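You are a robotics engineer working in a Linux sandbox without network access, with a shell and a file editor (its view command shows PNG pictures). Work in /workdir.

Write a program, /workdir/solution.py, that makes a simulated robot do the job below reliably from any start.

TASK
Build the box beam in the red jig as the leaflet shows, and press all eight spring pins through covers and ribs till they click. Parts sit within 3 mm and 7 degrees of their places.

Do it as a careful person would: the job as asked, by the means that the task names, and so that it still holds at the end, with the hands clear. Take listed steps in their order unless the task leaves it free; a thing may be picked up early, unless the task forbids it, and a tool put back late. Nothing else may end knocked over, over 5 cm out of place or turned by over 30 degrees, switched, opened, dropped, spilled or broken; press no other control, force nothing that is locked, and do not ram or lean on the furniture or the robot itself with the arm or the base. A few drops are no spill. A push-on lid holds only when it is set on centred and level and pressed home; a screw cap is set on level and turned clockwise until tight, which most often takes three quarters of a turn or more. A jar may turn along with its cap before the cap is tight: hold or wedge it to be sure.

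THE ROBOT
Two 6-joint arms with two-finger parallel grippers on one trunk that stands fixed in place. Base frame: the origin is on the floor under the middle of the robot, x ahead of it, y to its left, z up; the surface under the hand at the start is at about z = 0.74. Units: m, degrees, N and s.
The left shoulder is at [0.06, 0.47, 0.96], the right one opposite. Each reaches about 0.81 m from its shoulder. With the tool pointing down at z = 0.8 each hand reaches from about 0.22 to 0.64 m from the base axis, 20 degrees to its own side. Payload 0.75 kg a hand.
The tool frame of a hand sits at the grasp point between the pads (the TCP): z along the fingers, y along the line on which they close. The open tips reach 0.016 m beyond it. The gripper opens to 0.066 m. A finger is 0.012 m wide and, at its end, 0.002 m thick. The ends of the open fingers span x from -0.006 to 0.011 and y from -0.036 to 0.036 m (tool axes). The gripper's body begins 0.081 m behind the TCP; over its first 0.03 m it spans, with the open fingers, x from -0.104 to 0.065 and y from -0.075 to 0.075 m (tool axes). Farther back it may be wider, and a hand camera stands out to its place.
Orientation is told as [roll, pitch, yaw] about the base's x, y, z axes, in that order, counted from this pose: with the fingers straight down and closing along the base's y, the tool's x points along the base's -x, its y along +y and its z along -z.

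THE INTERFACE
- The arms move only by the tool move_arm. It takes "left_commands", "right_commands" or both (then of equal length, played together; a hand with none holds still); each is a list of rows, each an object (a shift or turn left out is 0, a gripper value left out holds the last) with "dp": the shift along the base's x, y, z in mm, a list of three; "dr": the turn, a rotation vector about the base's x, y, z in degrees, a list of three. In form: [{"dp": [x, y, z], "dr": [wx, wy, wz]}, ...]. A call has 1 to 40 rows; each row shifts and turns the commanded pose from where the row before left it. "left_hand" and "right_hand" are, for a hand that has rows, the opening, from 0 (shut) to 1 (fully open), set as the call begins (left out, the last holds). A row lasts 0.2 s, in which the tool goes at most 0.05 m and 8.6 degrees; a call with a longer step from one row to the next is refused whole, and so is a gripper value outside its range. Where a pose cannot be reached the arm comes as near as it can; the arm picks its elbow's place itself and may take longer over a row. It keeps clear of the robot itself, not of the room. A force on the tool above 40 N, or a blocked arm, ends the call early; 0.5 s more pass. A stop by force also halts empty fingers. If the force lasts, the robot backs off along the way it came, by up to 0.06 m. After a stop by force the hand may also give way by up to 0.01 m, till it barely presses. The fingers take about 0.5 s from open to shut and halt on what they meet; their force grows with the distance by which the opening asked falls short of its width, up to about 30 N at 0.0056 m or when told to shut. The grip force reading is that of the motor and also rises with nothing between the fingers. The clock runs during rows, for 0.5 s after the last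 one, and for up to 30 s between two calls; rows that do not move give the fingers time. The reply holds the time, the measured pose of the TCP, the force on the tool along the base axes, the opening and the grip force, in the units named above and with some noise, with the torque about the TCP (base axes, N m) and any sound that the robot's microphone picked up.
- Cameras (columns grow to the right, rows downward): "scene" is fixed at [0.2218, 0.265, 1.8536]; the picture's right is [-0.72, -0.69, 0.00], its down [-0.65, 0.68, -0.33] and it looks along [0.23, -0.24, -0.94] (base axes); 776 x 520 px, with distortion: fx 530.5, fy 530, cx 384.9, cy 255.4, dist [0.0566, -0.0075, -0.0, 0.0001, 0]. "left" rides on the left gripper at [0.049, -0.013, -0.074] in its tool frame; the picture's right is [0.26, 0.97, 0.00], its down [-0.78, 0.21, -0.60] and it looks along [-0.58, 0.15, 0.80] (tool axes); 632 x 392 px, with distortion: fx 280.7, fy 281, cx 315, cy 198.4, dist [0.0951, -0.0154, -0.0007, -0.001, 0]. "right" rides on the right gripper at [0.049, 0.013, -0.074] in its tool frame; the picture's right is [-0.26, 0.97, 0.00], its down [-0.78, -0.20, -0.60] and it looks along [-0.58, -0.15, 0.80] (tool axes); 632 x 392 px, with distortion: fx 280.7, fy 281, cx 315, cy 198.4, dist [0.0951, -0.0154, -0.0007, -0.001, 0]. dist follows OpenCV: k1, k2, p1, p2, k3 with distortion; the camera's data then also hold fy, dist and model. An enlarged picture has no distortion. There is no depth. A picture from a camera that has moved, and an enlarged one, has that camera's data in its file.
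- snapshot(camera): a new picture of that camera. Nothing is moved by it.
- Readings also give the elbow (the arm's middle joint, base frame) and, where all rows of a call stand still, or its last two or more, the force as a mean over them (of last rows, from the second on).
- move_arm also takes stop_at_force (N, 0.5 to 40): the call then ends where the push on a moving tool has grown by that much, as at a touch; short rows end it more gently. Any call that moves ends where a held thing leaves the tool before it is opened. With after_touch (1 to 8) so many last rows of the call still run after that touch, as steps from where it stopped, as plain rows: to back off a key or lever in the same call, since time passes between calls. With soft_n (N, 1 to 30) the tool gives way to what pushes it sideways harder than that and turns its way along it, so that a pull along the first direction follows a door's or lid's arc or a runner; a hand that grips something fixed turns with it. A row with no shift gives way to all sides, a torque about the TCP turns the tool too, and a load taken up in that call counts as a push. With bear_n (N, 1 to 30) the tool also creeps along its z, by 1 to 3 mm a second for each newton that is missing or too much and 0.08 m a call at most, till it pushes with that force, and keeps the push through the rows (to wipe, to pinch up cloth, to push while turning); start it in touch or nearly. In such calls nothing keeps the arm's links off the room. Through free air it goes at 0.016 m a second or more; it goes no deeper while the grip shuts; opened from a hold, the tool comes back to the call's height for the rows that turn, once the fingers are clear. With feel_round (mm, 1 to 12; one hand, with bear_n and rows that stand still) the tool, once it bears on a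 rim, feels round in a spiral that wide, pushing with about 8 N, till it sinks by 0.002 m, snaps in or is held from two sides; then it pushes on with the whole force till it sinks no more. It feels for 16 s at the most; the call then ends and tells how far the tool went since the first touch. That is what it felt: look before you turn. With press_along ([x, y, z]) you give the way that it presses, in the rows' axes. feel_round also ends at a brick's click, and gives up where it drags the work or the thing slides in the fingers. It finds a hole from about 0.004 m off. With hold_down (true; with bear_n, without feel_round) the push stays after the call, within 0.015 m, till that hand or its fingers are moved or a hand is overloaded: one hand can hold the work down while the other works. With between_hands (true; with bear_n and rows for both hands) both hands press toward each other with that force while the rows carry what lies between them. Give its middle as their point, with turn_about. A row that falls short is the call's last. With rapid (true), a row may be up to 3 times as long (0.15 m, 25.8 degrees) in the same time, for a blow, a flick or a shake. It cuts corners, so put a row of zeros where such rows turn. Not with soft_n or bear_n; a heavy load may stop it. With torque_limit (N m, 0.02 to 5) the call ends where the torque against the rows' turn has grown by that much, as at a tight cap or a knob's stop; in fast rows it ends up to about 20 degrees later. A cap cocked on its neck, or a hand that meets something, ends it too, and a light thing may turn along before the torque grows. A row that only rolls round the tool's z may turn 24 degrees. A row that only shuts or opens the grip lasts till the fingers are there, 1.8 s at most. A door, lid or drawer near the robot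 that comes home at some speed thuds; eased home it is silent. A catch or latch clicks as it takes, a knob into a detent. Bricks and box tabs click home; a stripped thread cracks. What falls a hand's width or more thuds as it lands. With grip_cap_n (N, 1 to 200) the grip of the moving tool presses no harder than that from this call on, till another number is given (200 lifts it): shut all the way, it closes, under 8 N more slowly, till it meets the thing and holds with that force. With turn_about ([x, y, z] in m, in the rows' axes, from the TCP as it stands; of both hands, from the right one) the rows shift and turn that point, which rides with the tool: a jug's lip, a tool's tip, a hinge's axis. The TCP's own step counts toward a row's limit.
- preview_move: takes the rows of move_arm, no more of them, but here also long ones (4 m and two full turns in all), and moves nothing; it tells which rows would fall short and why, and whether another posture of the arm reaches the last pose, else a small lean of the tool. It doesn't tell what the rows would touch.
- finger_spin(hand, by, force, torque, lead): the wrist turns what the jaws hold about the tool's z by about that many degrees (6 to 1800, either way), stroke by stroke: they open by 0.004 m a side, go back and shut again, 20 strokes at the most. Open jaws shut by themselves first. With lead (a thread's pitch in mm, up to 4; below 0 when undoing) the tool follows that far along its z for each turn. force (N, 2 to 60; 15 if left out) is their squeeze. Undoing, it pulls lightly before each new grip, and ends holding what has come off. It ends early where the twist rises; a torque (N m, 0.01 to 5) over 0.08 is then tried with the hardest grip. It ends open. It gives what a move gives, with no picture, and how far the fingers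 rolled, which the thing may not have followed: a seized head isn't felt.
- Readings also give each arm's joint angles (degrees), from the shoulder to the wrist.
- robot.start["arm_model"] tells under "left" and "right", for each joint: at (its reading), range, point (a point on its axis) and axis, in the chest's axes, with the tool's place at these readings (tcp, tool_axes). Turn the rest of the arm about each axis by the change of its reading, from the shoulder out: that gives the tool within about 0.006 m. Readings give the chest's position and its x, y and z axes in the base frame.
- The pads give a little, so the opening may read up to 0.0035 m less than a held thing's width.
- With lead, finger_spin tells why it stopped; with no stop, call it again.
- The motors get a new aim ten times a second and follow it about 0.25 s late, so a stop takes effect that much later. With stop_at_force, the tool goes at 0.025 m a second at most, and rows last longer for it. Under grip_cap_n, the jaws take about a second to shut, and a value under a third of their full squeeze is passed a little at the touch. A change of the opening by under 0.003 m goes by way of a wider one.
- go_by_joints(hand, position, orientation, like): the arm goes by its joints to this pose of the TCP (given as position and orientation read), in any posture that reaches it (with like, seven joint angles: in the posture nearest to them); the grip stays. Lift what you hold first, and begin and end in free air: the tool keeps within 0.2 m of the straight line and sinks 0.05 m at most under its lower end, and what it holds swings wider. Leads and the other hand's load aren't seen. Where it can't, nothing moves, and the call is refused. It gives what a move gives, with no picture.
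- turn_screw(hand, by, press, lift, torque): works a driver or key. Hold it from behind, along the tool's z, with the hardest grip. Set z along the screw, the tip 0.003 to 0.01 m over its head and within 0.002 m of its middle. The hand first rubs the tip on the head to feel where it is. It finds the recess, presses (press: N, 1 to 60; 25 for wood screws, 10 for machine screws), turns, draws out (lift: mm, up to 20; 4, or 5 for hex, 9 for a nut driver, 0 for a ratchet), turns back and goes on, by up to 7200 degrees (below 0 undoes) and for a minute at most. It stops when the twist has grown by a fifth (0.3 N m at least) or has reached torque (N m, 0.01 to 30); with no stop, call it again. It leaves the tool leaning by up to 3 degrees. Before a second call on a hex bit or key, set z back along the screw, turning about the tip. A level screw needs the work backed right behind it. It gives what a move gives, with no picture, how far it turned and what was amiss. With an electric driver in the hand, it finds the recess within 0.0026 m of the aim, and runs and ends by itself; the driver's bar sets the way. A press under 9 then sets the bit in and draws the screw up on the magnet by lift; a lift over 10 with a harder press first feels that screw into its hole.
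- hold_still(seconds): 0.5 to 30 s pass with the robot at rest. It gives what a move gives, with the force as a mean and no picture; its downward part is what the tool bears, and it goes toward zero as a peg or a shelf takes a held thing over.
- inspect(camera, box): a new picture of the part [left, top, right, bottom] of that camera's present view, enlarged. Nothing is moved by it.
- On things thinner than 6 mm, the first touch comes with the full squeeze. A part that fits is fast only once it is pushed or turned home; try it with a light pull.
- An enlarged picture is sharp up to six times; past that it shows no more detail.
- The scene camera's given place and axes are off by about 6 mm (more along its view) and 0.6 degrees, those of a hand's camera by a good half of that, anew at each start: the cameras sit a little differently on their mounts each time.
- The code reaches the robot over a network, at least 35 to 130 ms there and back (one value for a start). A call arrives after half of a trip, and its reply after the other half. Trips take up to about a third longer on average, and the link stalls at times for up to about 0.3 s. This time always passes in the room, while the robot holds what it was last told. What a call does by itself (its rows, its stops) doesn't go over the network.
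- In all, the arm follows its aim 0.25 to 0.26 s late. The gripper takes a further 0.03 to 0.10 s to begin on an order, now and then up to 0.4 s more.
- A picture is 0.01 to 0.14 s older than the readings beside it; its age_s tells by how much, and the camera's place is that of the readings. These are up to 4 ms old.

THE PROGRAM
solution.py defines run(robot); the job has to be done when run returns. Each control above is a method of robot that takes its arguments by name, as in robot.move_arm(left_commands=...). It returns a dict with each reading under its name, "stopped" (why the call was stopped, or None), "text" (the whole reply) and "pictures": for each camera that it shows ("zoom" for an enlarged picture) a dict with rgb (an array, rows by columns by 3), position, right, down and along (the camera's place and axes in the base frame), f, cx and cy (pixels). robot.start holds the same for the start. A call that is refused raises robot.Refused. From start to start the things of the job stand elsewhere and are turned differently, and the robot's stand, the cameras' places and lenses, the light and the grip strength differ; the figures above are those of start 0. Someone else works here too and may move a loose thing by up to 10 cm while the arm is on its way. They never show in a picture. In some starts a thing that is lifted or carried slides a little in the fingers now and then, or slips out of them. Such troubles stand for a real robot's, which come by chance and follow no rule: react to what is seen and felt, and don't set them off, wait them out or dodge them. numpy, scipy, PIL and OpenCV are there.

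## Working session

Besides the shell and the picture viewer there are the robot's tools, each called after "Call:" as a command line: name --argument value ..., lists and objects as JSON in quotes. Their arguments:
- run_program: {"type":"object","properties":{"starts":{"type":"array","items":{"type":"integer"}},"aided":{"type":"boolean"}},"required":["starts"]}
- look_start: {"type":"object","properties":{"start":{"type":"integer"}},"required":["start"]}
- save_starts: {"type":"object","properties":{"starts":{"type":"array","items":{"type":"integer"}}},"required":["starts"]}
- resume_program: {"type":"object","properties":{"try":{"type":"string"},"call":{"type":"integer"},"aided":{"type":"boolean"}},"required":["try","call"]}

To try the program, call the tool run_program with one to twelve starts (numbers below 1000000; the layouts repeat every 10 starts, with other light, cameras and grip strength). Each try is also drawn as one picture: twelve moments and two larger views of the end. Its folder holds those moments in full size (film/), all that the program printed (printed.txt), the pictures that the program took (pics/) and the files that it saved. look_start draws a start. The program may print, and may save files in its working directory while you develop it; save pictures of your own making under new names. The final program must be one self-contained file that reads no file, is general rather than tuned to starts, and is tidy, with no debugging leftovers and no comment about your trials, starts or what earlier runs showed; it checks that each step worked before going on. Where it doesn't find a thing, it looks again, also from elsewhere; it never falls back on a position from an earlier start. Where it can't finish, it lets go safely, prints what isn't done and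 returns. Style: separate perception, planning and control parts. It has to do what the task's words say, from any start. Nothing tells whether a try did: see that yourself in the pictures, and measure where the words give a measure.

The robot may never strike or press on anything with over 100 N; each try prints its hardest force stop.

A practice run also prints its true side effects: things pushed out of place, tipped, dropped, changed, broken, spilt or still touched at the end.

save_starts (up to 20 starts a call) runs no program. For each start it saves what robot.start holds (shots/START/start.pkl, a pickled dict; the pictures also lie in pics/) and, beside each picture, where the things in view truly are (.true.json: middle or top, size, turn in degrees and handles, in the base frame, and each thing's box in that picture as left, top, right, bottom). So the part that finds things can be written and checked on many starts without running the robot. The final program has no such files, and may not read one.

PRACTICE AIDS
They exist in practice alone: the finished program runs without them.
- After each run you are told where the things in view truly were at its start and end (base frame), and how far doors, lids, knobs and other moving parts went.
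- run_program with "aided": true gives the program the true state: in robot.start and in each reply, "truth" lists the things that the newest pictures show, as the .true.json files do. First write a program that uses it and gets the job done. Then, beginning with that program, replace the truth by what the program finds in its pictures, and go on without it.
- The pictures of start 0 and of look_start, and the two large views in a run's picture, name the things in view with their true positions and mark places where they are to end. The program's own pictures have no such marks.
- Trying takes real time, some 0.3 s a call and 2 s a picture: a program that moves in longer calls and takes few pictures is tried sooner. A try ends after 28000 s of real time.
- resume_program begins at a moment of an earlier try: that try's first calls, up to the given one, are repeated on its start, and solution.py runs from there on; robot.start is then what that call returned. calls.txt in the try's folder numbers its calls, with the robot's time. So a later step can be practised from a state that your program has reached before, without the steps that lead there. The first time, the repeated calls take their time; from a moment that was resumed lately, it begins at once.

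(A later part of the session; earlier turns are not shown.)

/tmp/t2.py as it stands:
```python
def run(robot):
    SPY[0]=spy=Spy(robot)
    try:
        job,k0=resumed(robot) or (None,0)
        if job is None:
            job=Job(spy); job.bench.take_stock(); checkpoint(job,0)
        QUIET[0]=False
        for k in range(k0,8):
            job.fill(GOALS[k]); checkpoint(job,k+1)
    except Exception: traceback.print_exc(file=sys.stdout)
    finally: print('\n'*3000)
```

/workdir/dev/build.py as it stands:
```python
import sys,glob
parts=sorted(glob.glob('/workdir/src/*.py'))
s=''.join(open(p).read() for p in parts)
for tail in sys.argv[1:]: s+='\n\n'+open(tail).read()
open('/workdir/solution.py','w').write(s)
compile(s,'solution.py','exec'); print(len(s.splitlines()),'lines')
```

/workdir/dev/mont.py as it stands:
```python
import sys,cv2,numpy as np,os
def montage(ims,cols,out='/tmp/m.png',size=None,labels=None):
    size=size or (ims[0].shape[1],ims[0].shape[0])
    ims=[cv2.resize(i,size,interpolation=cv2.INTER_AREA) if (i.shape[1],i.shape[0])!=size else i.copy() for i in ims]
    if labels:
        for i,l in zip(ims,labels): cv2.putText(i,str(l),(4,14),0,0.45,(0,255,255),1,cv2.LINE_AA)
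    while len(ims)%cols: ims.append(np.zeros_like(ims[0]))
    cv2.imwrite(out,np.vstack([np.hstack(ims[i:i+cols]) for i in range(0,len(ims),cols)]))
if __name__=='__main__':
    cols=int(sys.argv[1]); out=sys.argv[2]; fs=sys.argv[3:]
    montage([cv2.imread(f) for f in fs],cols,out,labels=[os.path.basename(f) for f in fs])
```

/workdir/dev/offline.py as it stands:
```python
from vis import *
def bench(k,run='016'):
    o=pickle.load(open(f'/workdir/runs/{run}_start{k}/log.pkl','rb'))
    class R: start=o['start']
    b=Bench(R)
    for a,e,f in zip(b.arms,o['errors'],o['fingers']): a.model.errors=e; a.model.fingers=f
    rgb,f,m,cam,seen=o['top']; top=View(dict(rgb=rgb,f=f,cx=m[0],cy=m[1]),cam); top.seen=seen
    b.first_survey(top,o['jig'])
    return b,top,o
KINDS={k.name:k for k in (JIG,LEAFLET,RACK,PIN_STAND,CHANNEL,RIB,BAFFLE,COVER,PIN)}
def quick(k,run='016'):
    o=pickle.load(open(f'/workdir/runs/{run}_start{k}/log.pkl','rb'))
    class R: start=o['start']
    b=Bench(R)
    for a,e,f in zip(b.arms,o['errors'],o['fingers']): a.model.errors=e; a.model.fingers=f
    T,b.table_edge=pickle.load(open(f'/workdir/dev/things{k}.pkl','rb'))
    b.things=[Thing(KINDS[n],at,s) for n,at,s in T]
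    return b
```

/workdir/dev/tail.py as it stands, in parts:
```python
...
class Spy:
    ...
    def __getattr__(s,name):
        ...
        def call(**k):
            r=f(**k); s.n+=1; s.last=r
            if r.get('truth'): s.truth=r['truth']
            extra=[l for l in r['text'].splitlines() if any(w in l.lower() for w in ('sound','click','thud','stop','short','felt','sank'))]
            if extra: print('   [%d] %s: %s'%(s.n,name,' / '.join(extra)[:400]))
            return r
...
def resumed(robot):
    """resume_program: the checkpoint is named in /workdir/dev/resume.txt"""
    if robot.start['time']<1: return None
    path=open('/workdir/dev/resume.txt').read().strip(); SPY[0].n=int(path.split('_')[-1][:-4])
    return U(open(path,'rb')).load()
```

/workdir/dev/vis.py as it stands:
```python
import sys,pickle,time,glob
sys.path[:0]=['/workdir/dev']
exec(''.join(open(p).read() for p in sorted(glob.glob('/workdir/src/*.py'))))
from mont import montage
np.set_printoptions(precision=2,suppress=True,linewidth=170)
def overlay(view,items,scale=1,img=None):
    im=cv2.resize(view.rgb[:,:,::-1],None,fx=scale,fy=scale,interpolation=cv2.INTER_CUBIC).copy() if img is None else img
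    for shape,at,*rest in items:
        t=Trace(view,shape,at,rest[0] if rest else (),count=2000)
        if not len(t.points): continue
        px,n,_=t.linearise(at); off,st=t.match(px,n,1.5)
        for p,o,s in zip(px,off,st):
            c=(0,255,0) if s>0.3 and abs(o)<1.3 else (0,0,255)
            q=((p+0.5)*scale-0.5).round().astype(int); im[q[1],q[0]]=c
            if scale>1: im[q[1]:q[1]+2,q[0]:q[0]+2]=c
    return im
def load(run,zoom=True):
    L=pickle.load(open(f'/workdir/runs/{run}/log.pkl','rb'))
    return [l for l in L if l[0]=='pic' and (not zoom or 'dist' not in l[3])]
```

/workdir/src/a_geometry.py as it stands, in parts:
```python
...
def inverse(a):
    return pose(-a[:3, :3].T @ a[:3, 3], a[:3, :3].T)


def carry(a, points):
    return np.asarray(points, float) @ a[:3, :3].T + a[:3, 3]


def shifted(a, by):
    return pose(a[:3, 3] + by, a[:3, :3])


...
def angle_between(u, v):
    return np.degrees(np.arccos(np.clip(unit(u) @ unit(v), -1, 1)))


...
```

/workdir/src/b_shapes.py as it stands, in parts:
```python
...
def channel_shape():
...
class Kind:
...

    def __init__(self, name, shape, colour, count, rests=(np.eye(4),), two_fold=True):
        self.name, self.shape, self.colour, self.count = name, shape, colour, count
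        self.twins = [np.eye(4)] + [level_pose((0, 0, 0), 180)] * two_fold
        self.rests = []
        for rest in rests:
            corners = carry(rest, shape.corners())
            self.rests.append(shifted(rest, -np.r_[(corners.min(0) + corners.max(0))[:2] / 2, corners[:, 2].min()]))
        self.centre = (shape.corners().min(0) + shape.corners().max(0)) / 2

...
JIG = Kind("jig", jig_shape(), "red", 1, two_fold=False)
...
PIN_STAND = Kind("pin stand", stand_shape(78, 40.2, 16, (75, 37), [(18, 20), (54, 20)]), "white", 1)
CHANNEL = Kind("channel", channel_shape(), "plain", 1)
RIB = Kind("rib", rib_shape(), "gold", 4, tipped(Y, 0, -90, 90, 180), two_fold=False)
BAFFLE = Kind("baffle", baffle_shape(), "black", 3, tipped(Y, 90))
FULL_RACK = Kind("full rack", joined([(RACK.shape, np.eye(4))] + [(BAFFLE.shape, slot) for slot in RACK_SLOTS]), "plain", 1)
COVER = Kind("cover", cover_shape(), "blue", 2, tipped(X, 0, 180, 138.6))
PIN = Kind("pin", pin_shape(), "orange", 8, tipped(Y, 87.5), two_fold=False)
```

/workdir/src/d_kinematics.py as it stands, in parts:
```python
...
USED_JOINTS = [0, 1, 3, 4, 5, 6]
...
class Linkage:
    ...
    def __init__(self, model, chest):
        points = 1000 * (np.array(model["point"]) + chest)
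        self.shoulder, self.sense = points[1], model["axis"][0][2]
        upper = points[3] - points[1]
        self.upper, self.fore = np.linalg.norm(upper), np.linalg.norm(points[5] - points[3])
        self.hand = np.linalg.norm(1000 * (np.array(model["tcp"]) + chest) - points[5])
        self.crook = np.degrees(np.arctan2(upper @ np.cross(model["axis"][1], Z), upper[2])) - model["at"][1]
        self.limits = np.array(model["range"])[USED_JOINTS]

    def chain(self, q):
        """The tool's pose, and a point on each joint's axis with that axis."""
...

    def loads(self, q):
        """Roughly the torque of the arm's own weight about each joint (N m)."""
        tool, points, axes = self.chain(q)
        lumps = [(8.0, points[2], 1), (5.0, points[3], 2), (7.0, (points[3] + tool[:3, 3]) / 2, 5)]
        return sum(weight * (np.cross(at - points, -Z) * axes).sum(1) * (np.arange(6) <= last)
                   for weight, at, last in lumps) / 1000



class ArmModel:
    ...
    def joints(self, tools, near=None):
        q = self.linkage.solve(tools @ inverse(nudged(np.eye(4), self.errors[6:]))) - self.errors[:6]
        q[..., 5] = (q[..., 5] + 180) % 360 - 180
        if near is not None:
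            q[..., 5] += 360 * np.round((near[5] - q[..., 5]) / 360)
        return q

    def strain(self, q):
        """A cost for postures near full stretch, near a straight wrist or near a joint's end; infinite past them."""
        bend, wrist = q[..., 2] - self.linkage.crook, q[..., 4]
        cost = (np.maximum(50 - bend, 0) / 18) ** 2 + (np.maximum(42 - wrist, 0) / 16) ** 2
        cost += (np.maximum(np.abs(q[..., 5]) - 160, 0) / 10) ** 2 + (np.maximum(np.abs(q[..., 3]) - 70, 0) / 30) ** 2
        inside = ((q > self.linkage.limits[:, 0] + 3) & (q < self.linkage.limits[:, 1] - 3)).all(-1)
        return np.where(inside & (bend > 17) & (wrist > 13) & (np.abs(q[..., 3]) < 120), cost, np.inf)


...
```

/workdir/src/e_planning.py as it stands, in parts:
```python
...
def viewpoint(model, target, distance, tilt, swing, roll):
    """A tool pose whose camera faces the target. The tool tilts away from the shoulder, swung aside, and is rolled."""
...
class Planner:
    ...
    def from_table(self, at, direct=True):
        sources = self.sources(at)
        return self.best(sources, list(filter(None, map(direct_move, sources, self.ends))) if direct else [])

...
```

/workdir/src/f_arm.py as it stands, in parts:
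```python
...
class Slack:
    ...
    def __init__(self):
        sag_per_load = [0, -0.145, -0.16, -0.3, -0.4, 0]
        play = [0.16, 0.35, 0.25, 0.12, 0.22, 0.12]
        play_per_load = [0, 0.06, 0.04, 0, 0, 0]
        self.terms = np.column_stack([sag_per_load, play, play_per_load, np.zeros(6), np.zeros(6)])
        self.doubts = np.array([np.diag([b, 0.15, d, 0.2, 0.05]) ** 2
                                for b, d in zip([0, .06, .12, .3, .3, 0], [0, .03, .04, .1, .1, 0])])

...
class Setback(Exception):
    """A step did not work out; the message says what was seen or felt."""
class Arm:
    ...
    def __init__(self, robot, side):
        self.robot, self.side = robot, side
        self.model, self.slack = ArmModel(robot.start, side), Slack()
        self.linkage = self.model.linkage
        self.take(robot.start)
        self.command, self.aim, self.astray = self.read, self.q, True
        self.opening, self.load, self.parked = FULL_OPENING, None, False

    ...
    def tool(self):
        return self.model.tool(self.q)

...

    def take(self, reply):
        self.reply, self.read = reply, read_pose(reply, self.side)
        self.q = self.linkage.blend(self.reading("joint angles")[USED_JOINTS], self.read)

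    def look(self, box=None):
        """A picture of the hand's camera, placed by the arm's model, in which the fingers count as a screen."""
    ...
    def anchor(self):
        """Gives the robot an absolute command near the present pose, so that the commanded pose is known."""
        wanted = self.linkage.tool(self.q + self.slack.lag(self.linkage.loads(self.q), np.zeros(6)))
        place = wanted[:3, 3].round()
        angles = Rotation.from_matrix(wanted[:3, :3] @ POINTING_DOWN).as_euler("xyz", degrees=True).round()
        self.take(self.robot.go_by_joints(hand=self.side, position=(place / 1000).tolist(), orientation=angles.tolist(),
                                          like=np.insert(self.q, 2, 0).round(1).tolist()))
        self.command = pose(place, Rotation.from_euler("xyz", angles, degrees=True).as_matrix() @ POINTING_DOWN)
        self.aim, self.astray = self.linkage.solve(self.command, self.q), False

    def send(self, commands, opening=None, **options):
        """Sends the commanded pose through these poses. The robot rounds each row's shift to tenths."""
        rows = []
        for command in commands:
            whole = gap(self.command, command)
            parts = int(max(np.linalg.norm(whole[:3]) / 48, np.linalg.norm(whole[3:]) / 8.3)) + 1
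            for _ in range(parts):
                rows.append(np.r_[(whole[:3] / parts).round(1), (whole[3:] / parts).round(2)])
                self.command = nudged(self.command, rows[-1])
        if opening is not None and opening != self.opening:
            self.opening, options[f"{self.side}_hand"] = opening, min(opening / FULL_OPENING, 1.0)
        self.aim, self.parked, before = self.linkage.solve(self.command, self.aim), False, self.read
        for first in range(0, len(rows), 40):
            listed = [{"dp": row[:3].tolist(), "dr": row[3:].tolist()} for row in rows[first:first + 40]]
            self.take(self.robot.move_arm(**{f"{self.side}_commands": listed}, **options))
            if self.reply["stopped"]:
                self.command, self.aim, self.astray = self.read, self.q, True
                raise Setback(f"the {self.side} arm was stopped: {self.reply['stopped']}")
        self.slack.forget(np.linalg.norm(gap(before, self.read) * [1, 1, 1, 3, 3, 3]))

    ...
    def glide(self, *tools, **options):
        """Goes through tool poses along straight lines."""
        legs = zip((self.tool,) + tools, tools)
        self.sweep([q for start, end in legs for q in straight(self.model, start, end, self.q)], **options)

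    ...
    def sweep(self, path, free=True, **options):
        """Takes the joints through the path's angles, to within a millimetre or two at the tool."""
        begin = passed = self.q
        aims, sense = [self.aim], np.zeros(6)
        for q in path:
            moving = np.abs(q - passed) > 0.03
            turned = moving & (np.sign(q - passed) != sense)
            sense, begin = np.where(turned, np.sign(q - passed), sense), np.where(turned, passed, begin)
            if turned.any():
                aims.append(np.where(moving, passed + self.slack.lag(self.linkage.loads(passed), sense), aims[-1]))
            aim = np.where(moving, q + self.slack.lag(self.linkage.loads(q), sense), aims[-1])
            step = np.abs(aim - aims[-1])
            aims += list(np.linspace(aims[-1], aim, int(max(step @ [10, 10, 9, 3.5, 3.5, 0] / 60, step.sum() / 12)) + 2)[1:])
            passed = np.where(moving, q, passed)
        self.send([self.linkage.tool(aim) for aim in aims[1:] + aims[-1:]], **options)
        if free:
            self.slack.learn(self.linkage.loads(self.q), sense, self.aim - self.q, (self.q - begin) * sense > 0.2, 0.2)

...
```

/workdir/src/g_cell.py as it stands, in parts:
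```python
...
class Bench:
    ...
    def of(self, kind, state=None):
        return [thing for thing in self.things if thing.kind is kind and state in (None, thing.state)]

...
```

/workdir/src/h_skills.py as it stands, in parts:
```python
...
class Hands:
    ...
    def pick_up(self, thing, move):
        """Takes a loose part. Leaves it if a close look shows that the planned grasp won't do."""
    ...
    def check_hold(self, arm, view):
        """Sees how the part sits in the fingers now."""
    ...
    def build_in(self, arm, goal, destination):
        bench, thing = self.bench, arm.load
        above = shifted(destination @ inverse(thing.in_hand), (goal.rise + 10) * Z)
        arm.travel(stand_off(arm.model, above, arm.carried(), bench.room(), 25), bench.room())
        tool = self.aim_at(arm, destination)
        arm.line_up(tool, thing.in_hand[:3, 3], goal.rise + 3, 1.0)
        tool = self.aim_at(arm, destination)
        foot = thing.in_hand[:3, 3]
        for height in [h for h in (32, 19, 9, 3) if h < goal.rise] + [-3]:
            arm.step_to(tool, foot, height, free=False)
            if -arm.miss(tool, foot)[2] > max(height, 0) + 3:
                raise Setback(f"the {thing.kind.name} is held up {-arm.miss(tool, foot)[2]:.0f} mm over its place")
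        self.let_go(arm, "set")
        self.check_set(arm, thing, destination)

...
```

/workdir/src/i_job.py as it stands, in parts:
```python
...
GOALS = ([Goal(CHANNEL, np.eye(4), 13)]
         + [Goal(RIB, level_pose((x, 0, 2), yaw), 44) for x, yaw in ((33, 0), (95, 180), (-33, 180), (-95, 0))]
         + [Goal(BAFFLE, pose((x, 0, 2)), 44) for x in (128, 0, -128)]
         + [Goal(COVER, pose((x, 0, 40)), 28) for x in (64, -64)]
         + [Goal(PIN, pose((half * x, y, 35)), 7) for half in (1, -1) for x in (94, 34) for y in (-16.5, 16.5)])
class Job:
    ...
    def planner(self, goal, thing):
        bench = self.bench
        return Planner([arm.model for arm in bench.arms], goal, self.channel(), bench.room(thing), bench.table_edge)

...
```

```bash
cd /workdir/runs/017_start0 && grep -v '^$' printed.txt; ls; python3 ../../dev/mont.py 2 /tmp/m.png v*.jpg
```

```text
   [41] move_arm: right hand out of reach, approached as far as the arm can: row 40 (row 40: joint 6 at its end (1 is at the shoulder); short by 0.006 m and 3.0 degrees)
   [44] move_arm: right hand out of reach, approached as far as the arm can: row 4 (row 4: joint 6 at its end (1 is at the shoulder); short by 0.001 m and 7.0 degrees)
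   [46] move_arm: right hand out of reach, approached as far as the arm can: row 4 (row 4: joint 6 at its end (1 is at the shoulder); short by 0.013 m and 7.0 degrees)
   [47] move_arm: right hand out of reach, approached as far as the arm can: row 1 (row 1: joint 6 at its end (1 is at the shoulder); short by 0.011 m and 0.0 degrees)
=== checkpoint call 47 (goal 0) t=130 cpu=7
PICK channel [421.  63. 762.] by left t37L o66.0 w54 sk0 cost 0.1 final True
   [50] recognise CHANNEL sup 0.63 n 344 d [-1.02  0.6   0.07 -0.27  0.4  -0.22] sd [0.13 0.55 0.22 0.21 0.24 0.11]
   [51] glide off [ 1.   1.1 -0.1  0.1  0.2  0.1]
   [52] step h4.0 off [ 0.09 -0.4   3.72] rot [0.1 0.2 0.2] F [-6.3  6.3  5.3]
   [53] step h0.0 off [ 0.66 -1.42  1.64] rot [-0.5 -0.4 -0.2] F [ 0.9 -1.1  4.2]
   [54] grip 0 -> 53.8 force 29.8
   [55] glide off [-2.6  3.2 -8.4  1.   0.5 -0.5]
   [56] check_hold CHANNEL sup 0.64 n 544 d [-0.23 -0.45  0.65 -0.21  0.49  0.25] sd [0.06 0.28 0.1  0.1  0.17 0.06]
BUILD IN channel [0. 0. 0.] by left t37L bend 49
   [58] check_hold CHANNEL sup 0.25 n 485 d [ 0.24  6.36 -0.3  13.57 -0.29  0.02] sd [0.11 0.39 0.17 0.18 0.17 0.17]
   [58] check_hold CHANNEL sup 0.28 n 423 d [ 0.46  4.7   0.26 14.12 -0.82  0.19] sd [0.09 0.49 0.2  0.18 0.17 0.15]
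Traceback (most recent call last):
  File "solution.py", line 1927, in run
    job.fill(GOALS[k]); checkpoint(job,k+1)
    ~~~~~~~~^^^^^^^^^^
  File "solution.py", line 1837, in fill
    hands.build_in(arm, goal, move.destination)
    ~~~~~~~~~~~~~~^^^^^^^^^^^^^^^^^^^^^^^^^^^^^
  File "solution.py", line 1902, in g
    print(say(s,*a,**k)); return f(s,*a,**k)
                                 ~^^^^^^^^^^
  File "solution.py", line 1778, in build_in
    tool = self.aim_at(arm, destination)
  File "solution.py", line 1771, in aim_at
    self.check_hold(arm, view)
    ~~~~~~~~~~~~~~~^^^^^^^^^^^
  File "solution.py", line 1717, in check_hold
    raise Setback(f"the {thing.kind.name} is not seen in the fingers")
<run_path>.Setback: the channel is not seen in the fingers
calls.txt
ck_47.pkl
film
film.png
pics
printed.txt
solution.py
v050.jpg
v056.jpg
v058.jpg
```

View /tmp/m.png

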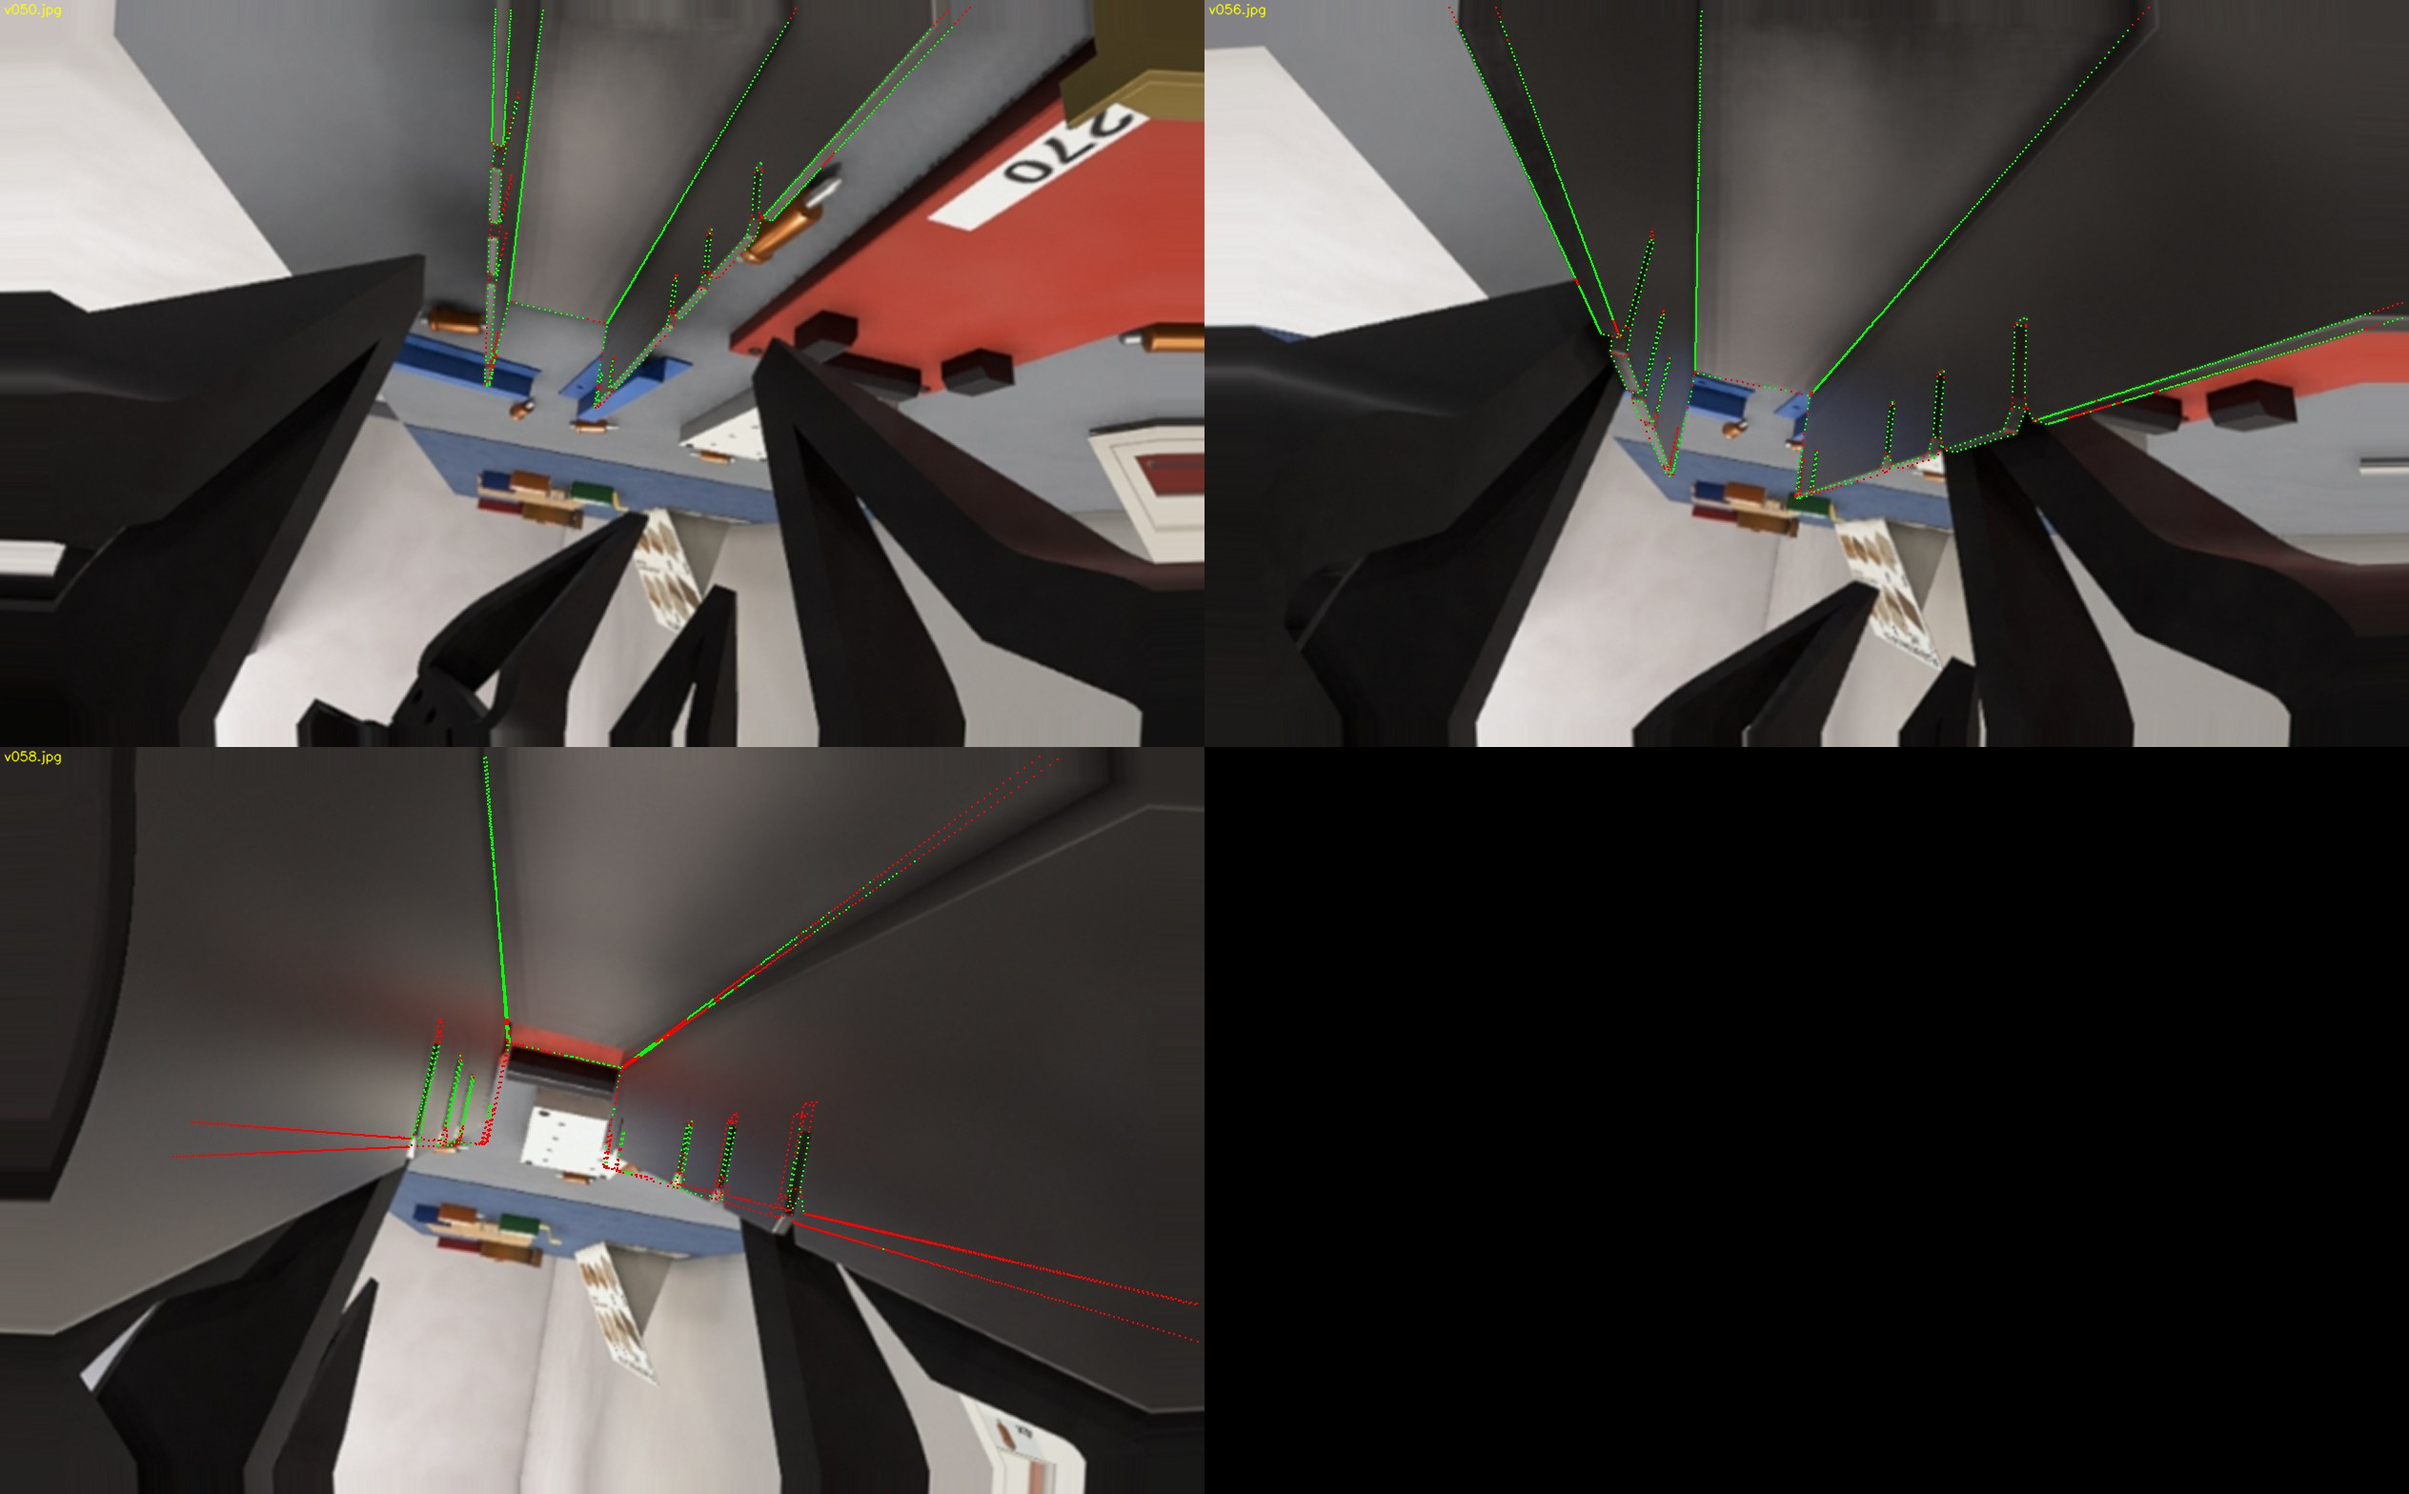

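```bash
cd /workdir && echo /workdir/runs/017_start0/ck_47.pkl > dev/resume.txt && cat > /tmp/t3.py <<'EOF'
def run(robot):
    SPY[0]=spy=Spy(robot)
    try:
        job,k0=resumed(robot); QUIET[0]=False
        b=job.bench; h=job.hands; goal=GOALS[0]; th=b.of(CHANNEL)[0]
        m=job.planner(goal,th).from_table(th.at); h.pick_up(th,m); arm=b.arms[0]
        print('grasp point',m.grasp.point,'tool in part',m.grasp.tool[:3,3], 'tips',carry(m.grasp.tool,[2.5,0,16]))
        def state():
            h.check_hold(arm,arm.look()); t=inverse(th.in_hand); print('t %.1f'%spy.last['time'],'tips in part',carry(t,[2.5,0,16]),'tilt in part %.2f'%angle_between(t[:3,2],-Z))
        for i in range(3):
            r=spy.hold_still(seconds=4); print(r['text'][:600] if i==0 else ''); state()
        base=arm.tool
        for d in ((0,0,40),(60,0,40),(0,0,40),(0,60,40),(0,0,40),(0,0,0)):
            arm.glide(shifted(base,d)); state()
    except Exception: traceback.print_exc(file=sys.stdout)
    finally: print('\n'*3000)
EOF
python3 dev/build.py dev/tail.py /tmp/t3.py
```

```text
1934 lines
```

Call:
resume_program --try "017_start0" --call 47

```text
start 0: the program ran to its end; ended at 152 s after 11 calls; force stops 0; side effects: beam channel is still touched; picture: runs/018_start0/film.png
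truly, at the start (base frame, m): notched channel middle [0.418, 0.064, 0.763], turned -90.0 degrees; flanged rib middle [0.489, 0.151, 0.759], turned -4.0 degrees; flanged rib middle [0.442, 0.263, 0.759], turned -121.0 degrees; flanged rib middle [0.501, 0.557, 0.759], turned -164.0 degrees; flanged rib middle [0.336, 0.299, 0.759], turned 74.0 degrees; baffle plate middle [0.595, 0.43, 0.779], turned -90.0 degrees; baffle plate middle [0.595, 0.39, 0.779], turned -90.0 degrees; baffle plate middle [0.595, 0.35, 0.779], turned -90.0 degrees; hat cover middle [0.352, -0.183, 0.748], turned -13.0 degrees; hat cover middle [0.468, -0.162, 0.748], turned -97.0 degrees; spring pin middle [0.413, -0.269, 0.746], turned -16.0 degrees; spring pin middle [0.327, 0.208, 0.746], turned 57.0 degrees; spring pin middle [0.601, -0.31, 0.746], turned 121.0 degrees; spring pin middle [0.369, -0.1, 0.746], turned -81.0 degrees; spring pin middle [0.478, -0.28, 0.746], turned -67.0 degrees; spring pin middle [0.474, 0.043, 0.746], turned 170.0 degrees
truly, at the end (base frame, m): notched channel middle [0.414, 0.066, 0.79], turned -91.0 degrees; flanged rib middle [0.489, 0.151, 0.759], turned -4.0 degrees; flanged rib middle [0.442, 0.263, 0.759], turned -121.0 degrees; flanged rib middle [0.501, 0.557, 0.759], turned -164.0 degrees; baffle plate middle [0.595, 0.43, 0.779], turned -90.0 degrees; baffle plate middle [0.595, 0.39, 0.779], turned -90.0 degrees; baffle plate middle [0.595, 0.35, 0.779], turned -90.0 degrees; hat cover middle [0.352, -0.183, 0.748], turned -13.0 degrees; hat cover middle [0.468, -0.162, 0.748], turned -97.0 degrees; spring pin middle [0.413, -0.269, 0.746], turned -16.0 degrees; spring pin middle [0.327, 0.208, 0.746], turned 57.0 degrees; spring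 pin middle [0.601, -0.31, 0.746], turned 121.0 degrees; spring pin middle [0.369, -0.1, 0.746], turned -81.0 degrees; spring pin middle [0.478, -0.28, 0.746], turned -67.0 degrees; spring pin middle [0.474, 0.043, 0.746], turned 170.0 degrees; spring pin middle [0.635, -0.224, 0.746], turned 155.0 degrees
```

```bash
cd /workdir/runs && cd $(ls -d 018*) && pwd && grep -v '^$' printed.txt; cat calls.txt | tail -30 | tr '\n' ';'
```

```text
/workdir/runs/018_start0
PICK channel [421.  63. 762.] by left t37L o66.0 w54 sk0 cost 0.1 final True
   [50] recognise CHANNEL sup 0.63 n 346 d [-1.1   0.57  0.19 -0.29  0.37 -0.24] sd [0.14 0.54 0.22 0.22 0.24 0.11]
   [51] glide off [ 0.8 -0.  -0.3  0.1 -0.2  0. ]
   [52] step h4.0 off [ 0.16 -0.59  4.52] rot [-0.5 -0.4  0.1] F [ 1.8 -1.2  3. ]
   [53] step h0.0 off [-0.14  0.07 -0.34] rot [-0.1 -0.1  0. ] F [-7.   5.8  3.5]
   [54] grip 0 -> 53.8 force 30.0
   [55] glide off [ -3.5   2.7 -10.3   1.1   0.9  -0.5]
   [56] check_hold CHANNEL sup 0.64 n 548 d [-0.03 -0.83  0.14 -0.9   0.13  0.12] sd [0.06 0.29 0.1  0.1  0.17 0.06]
grasp point [ 0.  0. 30.] tool in part [ 2.82  0.   37.89] tips [-4.81  0.   23.61]
time: 151.6
left_position: [0.4117, 0.0669, 0.8035]
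left_orientation: [-5.3, -35.3, -85.3]
left_ft_force: [4.1, -4.2, -13.3]
left_mean force: [3.87, -3.66, -13.58]
left_moment: [-0.08, -0.13, 0.17]
left_grip_width: 0.0538
left_grasp_force: 30.1
left_joint angles: [38.5, 38.1, 0.0, 92.1, 49.5, 39.3, -85.0]
left_elbow: [0.2405, 0.3242, 1.1597]
right_position: [0.4678, -0.0235, 0.8613]
right_orientation: [20.3, 5.7, -116.0]
right_ft_force: [4.6, 7.5, -2.1]
right_mean force: [5.41, 7.41, -2.22]
right_moment: [-0.05, -0.02, -0.01]
right_grip_width: 0.0499
right_grasp_force: 0.1
right_joint angles: 
   [58] check_hold CHANNEL sup 0.64 n 546 d [-0.    0.   -0.01 -0.    0.    0.01] sd [0.06 0.29 0.1  0.1  0.17 0.06]
Traceback (most recent call last):
  File "solution.py", line 1929, in run
    r=spy.hold_still(seconds=4); print(r['text'][:600] if i==0 else ''); state()
                                                                         ~~~~~^^
  File "solution.py", line 1927, in state
    h.check_hold(arm,arm.look()); t=inverse(th.in_hand); print('t %.1f'%spy.last['time'],'tips in part',carry(t,[2.5,0,16]),'tilt in part %.2f'%angle_between(t[:3,2],-Z))
                                                                        ~~~~~~~~^^^^^^^^
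KeyError: 'time'
29 78.5 s move_arm;30 79.9 s move_arm;31 88.4 s move_arm;32 91.5 s move_arm;33 91.6 s snapshot;34 95.6 s move_arm;35 95.6 s snapshot;36 101.4 s move_arm;37 101.4 s snapshot;38 110.4 s move_arm;39 115.9 s move_arm;40 116.0 s snapshot;41 124.8 s move_arm;42 126.1 s move_arm;43 126.2 s snapshot;44 127.8 s move_arm;45 127.8 s snapshot;46 129.4 s move_arm;47 130.2 s move_arm;48 138.9 s move_arm;49 140.1 s move_arm;50 140.1 s snapshot;51 142.0 s move_arm;52 142.9 s move_arm;53 143.9 s move_arm;54 145.3 s move_arm;55 146.9 s move_arm;56 146.9 s snapshot;57 151.6 s hold_still;58 151.6 s snapshot;
```

```bash
cd /workdir && python3 - <<'EOF'
import sys; sys.path.insert(0,'dev')
from offline import *
for k in (0,3,6):
    b=quick(k); print(b.arms[1].linkage.limits.tolist()) if k==0 else 0
    for arm in b.arms:
        outward = 1 if arm.side == "left" else -1
        for tilt, swing, roll, opening in ((5, 0, 0, 66), (25, -40, -60, 50), (35, 0, -150, 66),(45, 25, 120, 36), (20, 45, 70, 66), (30, -35, 150, 50)):
            tool = viewpoint(arm.model, b.of(JIG)[0].at[:3,3]+50*outward*Y, 230, tilt, outward * swing, outward * roll)
            q=arm.model.joints(tool); print(k,arm.side,q.round(), arm.model.strain(q).round(1))
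EOF
```

```text
[[-175.0, 175.0], [-104.0, 70.0], [2.0, 178.0], [-175.0, 175.0], [-105.0, 126.0], [-175.0, 175.0]]
0 left [35. 32. 83. -1. 61.  7.] 0.0
0 left [ 27.  23. 100.  26.  43.   2.] 0.0
0 left [ 35.  32.  87.  -4.  28. 160.] 0.8
0 left [ 35.  19. 116. -79.  21. -17.] 1.8
0 left [ 40.  25.  96. -22.  50.   0.] 0.0
0 left [ 21.  46.  61.  26.  55. 156.] 0.0
0 right [48. 60. 31.  2. 85.  2.] 2.9
0 right [43. 49. 53. 22. 62. 10.] 0.2
0 right [ 48.  61.  31.   0.  54. 153.] 2.8
0 right [ 47.  41.  75. -38.  29. -64.] 0.6
0 right [ 52.  53.  44. -14.  71. -16.] 0.9
0 right [ 37.  62.  31.  24.  68. 162.] 2.9
3 left [45. 34. 79. -1. 60.  1.] 0.0
3 left [38. 25. 97. 25. 41. -3.] 0.0
3 left [ 46.  36.  80.  -5.  28. 155.] 0.8
3 left [ 45.  21. 111. -73.  18. -31.] 2.3
3 left [ 50.  27.  93. -22.  49.  -8.] 0.0
3 left [ 33.  51.  51.  23.  57. 154.] 0.3
3 right [47. 37. 74. -2. 64.  4.] 0.0
3 right [40. 27. 93. 23. 44.  1.] 0.0
3 right [ 48.  38.  74.  -6.  32. 157.] 0.4
3 right [ 46.  23. 108. -72.  20. -31.] 1.9
3 right [ 52.  29.  89. -22.  52.  -6.] 0.0
3 right [ 34.  57.  39.  21.  63. 159.] 1.5
6 left [34. 29. 88.  4. 57.  4.] 0.0
6 left [ 27.  20. 105.  31.  39.  -2.] 0.0
6 left [ 34.  32.  86.  -1.  26. 158.] 1.0
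6 left [ 32.  17. 117. -76.  17. -21.] 2.5
6 left [ 38.  22. 101. -18.  46.  -3.] 0.0
6 left [ 20.  46.  59.  29.  54. 154.] 0.0
6 right [50. 58. 34. -1. 81.  4.] 2.2
6 right [44. 49. 53. 19. 59. 11.] 0.2
6 right [ 49.  61.  32.  -2.  50. 154.] 2.6
6 right [ 49.  40.  78. -44.  26. -59.] 1.0
6 right [ 54.  53.  45. -17.  69. -13.] 0.9
6 right [ 38.  61.  33.  22.  64. 162.] 2.5
```

```bash
cd /workdir && cat > dev/ed.py <<'EOF'
def sub(path, old, new, count=1):
    path='/workdir/'+path if not path.startswith('/') else path
    s=open(path).read(); assert s.count(old)==count or (count==0 and old in s),(path,old,s.count(old)); open(path,'w').write(s.replace(old,new))
EOF
python3 - <<'EOF'
import sys; sys.path.insert(0,'/workdir/dev')
from ed import sub
sub('src/d_kinematics.py','''    def loads(self, q):
        """Roughly the torque of the arm's own weight about each joint (N m)."""
        tool, points, axes = self.chain(q)
        lumps = [(8.0, points[2], 1), (5.0, points[3], 2), (7.0, (points[3] + tool[:3, 3]) / 2, 5)]
''','''    def loads(self, q, payload):
        """Roughly the torque about each joint (N m) of the arm's own weight and of a payload (N)."""
        tool, points, axes = self.chain(q)
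        lumps = [(8.0, points[2], 1), (5.0, points[3], 2), (7.0, (points[3] + tool[:3, 3]) / 2, 5),
                 (payload, carry(tool, 12 * Z), 5)]
''')
sub('src/d_kinematics.py','''        self.limits = np.array(model["range"])[USED_JOINTS]
''','''        self.limits = np.array(model["range"])[USED_JOINTS] + [2, -2]
        self.limits[2, 0] = self.crook + 6
''')
sub('src/d_kinematics.py','''(q > self.linkage.limits[:, 0] + 3) & (q < self.linkage.limits[:, 1] - 3)''','''(q > self.linkage.limits[:, 0] + 2) & (q < self.linkage.limits[:, 1] - 2)''')
sub('src/d_kinematics.py','np.abs(q[..., 5]) - 160, 0) / 10)','np.abs(q[..., 5]) - 155, 0) / 8)')
sub('src/f_arm.py','self.linkage.loads(','self.loads(',0)
sub('src/f_arm.py','''    def take(self, reply):''','''    def loads(self, q):
        return self.linkage.loads(q, self.load.kind.weight if self.load else 0.0)

    def take(self, reply):''')
sub('src/f_arm.py','''            if self.reply["stopped"]:
                self.command, self.aim, self.astray = self.read, self.q, True
                raise Setback(f"the {self.side} arm was stopped: {self.reply['stopped']}")
''','''            trouble = self.reply["stopped"] or ("out of reach" if "out of reach" in self.reply["text"] else None)
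            if trouble:
                self.command, self.aim, self.astray = self.read, self.q, True
                raise Setback(f"the {self.side} arm's move ended early: {trouble}")
''')
sub('src/f_arm.py','''        self.send([self.linkage.tool(aim) for aim in aims[1:] + aims[-1:]], **options)''','''        self.send([self.linkage.tool(np.clip(aim, *self.linkage.limits.T)) for aim in aims[1:] + aims[-1:]], **options)''')
sub('src/b_shapes.py','''    def __init__(self, name, shape, colour, count, rests=(np.eye(4),), two_fold=True):
        self.name, self.shape, self.colour, self.count = name, shape, colour, count
''','''    def __init__(self, name, shape, colour, count=1, weight=0.0, rests=(np.eye(4),), two_fold=True):
        self.name, self.shape, self.colour, self.count, self.weight = name, shape, colour, count, weight
''')
sub('src/b_shapes.py','''channel_shape(), "plain", 1)''','''channel_shape(), "plain", 1, 5.8)''')
sub('src/b_shapes.py','''"gold", 4, ''','''"gold", 4, 0.5, ''')
sub('src/b_shapes.py','''"black", 3, ''','''"black", 3, 0.5, ''')
sub('src/b_shapes.py','''"blue", 2, ''','''"blue", 2, 1.5, ''')
sub('src/b_shapes.py','''"orange", 8, ''','''"orange", 8, 0.2, ''')
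sub('src/g_cell.py','(35, 0, -150, 66)','(35, 0, -140, 66)')
sub('src/g_cell.py','(30, -35, 150, 50)','(30, -35, 160, 50)')
sub('src/h_skills.py','''if h < goal.rise] + [-3]:''','''if h < goal.rise] + [-3 - 1.5 * thing.kind.weight]:''')
sub('dev/tail.py',"r=f(**k); s.n+=1; s.last=r","r=f(**k); s.n+=1; s.last=r if 'time' in r else s.last")
EOF
python3 dev/build.py dev/tail.py /tmp/t2.py
```

```text
1935 lines
```

Call:
run_program --starts '[0]'

```text
start 0: the program ran to its end; ended at 171 s after 60 calls; force stops 0; side effects: beam channel is still touched; picture: runs/019_start0/film.png
truly, at the start (base frame, m): notched channel middle [0.418, 0.064, 0.763], turned -90.0 degrees; flanged rib middle [0.489, 0.151, 0.759], turned -4.0 degrees; flanged rib middle [0.442, 0.263, 0.759], turned -121.0 degrees; flanged rib middle [0.501, 0.557, 0.759], turned -164.0 degrees; flanged rib middle [0.336, 0.299, 0.759], turned 74.0 degrees; baffle plate middle [0.595, 0.43, 0.779], turned -90.0 degrees; baffle plate middle [0.595, 0.39, 0.779], turned -90.0 degrees; baffle plate middle [0.595, 0.35, 0.779], turned -90.0 degrees; hat cover middle [0.352, -0.183, 0.748], turned -13.0 degrees; hat cover middle [0.468, -0.162, 0.748], turned -97.0 degrees; spring pin middle [0.413, -0.269, 0.746], turned -16.0 degrees; spring pin middle [0.327, 0.208, 0.746], turned 57.0 degrees; spring pin middle [0.601, -0.31, 0.746], turned 121.0 degrees; spring pin middle [0.369, -0.1, 0.746], turned -81.0 degrees; spring pin middle [0.478, -0.28, 0.746], turned -67.0 degrees; spring pin middle [0.474, 0.043, 0.746], turned 170.0 degrees
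truly, at the end (base frame, m): notched channel middle [0.527, 0.114, 0.79], turned -96.0 degrees; flanged rib middle [0.467, 0.153, 0.749], turned 9.0 degrees; flanged rib middle [0.442, 0.263, 0.759], turned -121.0 degrees; flanged rib middle [0.501, 0.557, 0.759], turned -164.0 degrees; flanged rib middle [0.336, 0.299, 0.759], turned 74.0 degrees; baffle plate middle [0.595, 0.43, 0.779], turned -90.0 degrees; baffle plate middle [0.595, 0.39, 0.779], turned -90.0 degrees; baffle plate middle [0.595, 0.35, 0.779], turned -90.0 degrees; hat cover middle [0.352, -0.183, 0.748], turned -13.0 degrees; hat cover middle [0.468, -0.162, 0.748], turned -97.0 degrees; spring pin middle [0.413, -0.269, 0.746], turned -16.0 degrees; spring pin middle [0.327, 0.208, 0.746], turned 57.0 degrees; spring pin middle [0.601, -0.31, 0.746], turned 121.0 degrees; spring pin middle [0.369, -0.1, 0.746], turned -81.0 degrees; spring pin middle [0.478, -0.28, 0.746], turned -67.0 degrees; spring pin middle [0.474, 0.043, 0.746], turned 170.0 degrees
```

```bash
cd /workdir/runs && cd $(ls -d 019*) && pwd && grep -v '^$' printed.txt
```

```text
/workdir/runs/019_start0
=== checkpoint call 47 (goal 0) t=141 cpu=6
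PICK channel [422.  64. 762.] by left t37L o66.0 w54 sk0 cost 0.1 final True
   [50] recognise CHANNEL sup 0.45 n 325 d [-7.15 -6.34 -0.01 -0.27  0.24 -0.26] sd [0.14 0.94 0.28 0.3  0.28 0.15]
   [51] glide off [ 1.4  1.2 -0.1  0.2  0.   0.2]
   [52] step h4.0 off [ 1.61 -0.36  5.12] rot [-0.2 -0.6  0.2] F [ 2.1 -0.8  2.8]
   [53] step h0.0 off [ 0.43  0.29 -0.04] rot [-0.1 -0.5  0.3] F [0.8 0.2 3.4]
   [54] grip 0 -> 53.6 force 30.2
   [55] glide off [-0.4  0.3 -0.5  0.2  0.  -0.3]
   [56] check_hold CHANNEL sup 0.48 n 522 d [ -0.22  -6.17   0.49 -11.03   0.34  -0.05] sd [0.09 0.26 0.16 0.15 0.2  0.08]
BUILD IN channel [0. 0. 0.] by left t26L bend 41
   [58] check_hold CHANNEL sup 0.51 n 486 d [ -0.31  -7.87   0.25 -15.38   0.63  -0.01] sd [0.1  0.21 0.19 0.22 0.19 0.08]
   [58] seen_place beam sup 0.00 n 0 d [0. 0. 0. 0. 0. 0.] sd [1.5 1.5 1.5 0.3 0.3 0.3]
   [59] glide off [-29.  -42.9   4.6  -2.6   0.3  -4.4]
   [60] move_arm: stops so far: 1 / stopped in row 5 (left hand): the arm was blocked; the commanded pose is now the measured one
Traceback (most recent call last):
  File "solution.py", line 1933, in run
    job.fill(GOALS[k]); checkpoint(job,k+1)
    ~~~~~~~~^^^^^^^^^^
  File "solution.py", line 1843, in fill
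    hands.build_in(arm, goal, move.destination)
    ~~~~~~~~~~~~~~^^^^^^^^^^^^^^^^^^^^^^^^^^^^^
  File "solution.py", line 1908, in g
    print(say(s,*a,**k)); return f(s,*a,**k)
                                 ~^^^^^^^^^^
  File "solution.py", line 1785, in build_in
    arm.line_up(tool, thing.in_hand[:3, 3], goal.rise + 3, 1.0)
    ~~~~~~~~~~~^^^^^^^^^^^^^^^^^^^^^^^^^^^^^^^^^^^^^^^^^^^^^^^^
  File "solution.py", line 1459, in line_up
    self.step_to(goal, point, height + 4)
    ~~~~~~~~~~~~^^^^^^^^^^^^^^^^^^^^^^^^^
  File "solution.py", line 1901, in g
    r=f(s,*a,**k)
  File "solution.py", line 1453, in step_to
    self.nudge(shift, free)
    ~~~~~~~~~~^^^^^^^^^^^^^
  File "solution.py", line 1516, in nudge
    self.send(commands, **options)
    ~~~~~~~~~^^^^^^^^^^^^^^^^^^^^^
  File "solution.py", line 1423, in send
    raise Setback(f"the {self.side} arm's move ended early: {trouble}")
<run_path>.Setback: the left arm's move ended early: stopped in row 5 (left hand): the arm was blocked; the commanded pose is now the measured one
```

```bash
cd /workdir/runs/019_start0 && python3 - <<'EOF'
import sys; sys.path.insert(0,'/workdir/dev')
from mont import *
import glob
fs=sorted(glob.glob('v*.jpg'))+sorted(glob.glob('film/*'))[-1:]
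montage([cv2.imread(f) for f in fs],2,'/tmp/m.png',size=(800,496),labels=fs)
EOF
ls film pics
```

```text
film:
00_0s.png
01_20s.png
02_29s.png
03_48s.png
04_65s.png
05_77s.png
06_94s.png
07_100s.png
08_123s.png
09_152s.png
10_160s.png
11_171s.png

pics:
000_left.json
000_left.png
000_right.json
000_right.png
000_scene.json
000_scene.png
008_zoom.json
008_zoom.png
009_zoom.json
009_zoom.png
010_zoom.json
010_zoom.png
011_zoom.json
011_zoom.png
012_zoom.json
012_zoom.png
013_zoom.json
013_zoom.png
014_zoom.json
014_zoom.png
015_zoom.json
015_zoom.png
016_zoom.json
016_zoom.png
019_left.json
019_left.png
021_left.json
021_left.png
024_left.json
024_left.png
028_left.json
028_left.png
031_left.json
031_left.png
035_left.json
035_left.png
042_right.json
042_right.png
045_right.json
045_right.png
048_right.json
048_right.png
052_right.json
052_right.png
056_right.json
056_right.png
058_right.json
058_right.png
065_left.json
065_left.png
072_left.json
072_left.png
074_left.json
074_left.png
```

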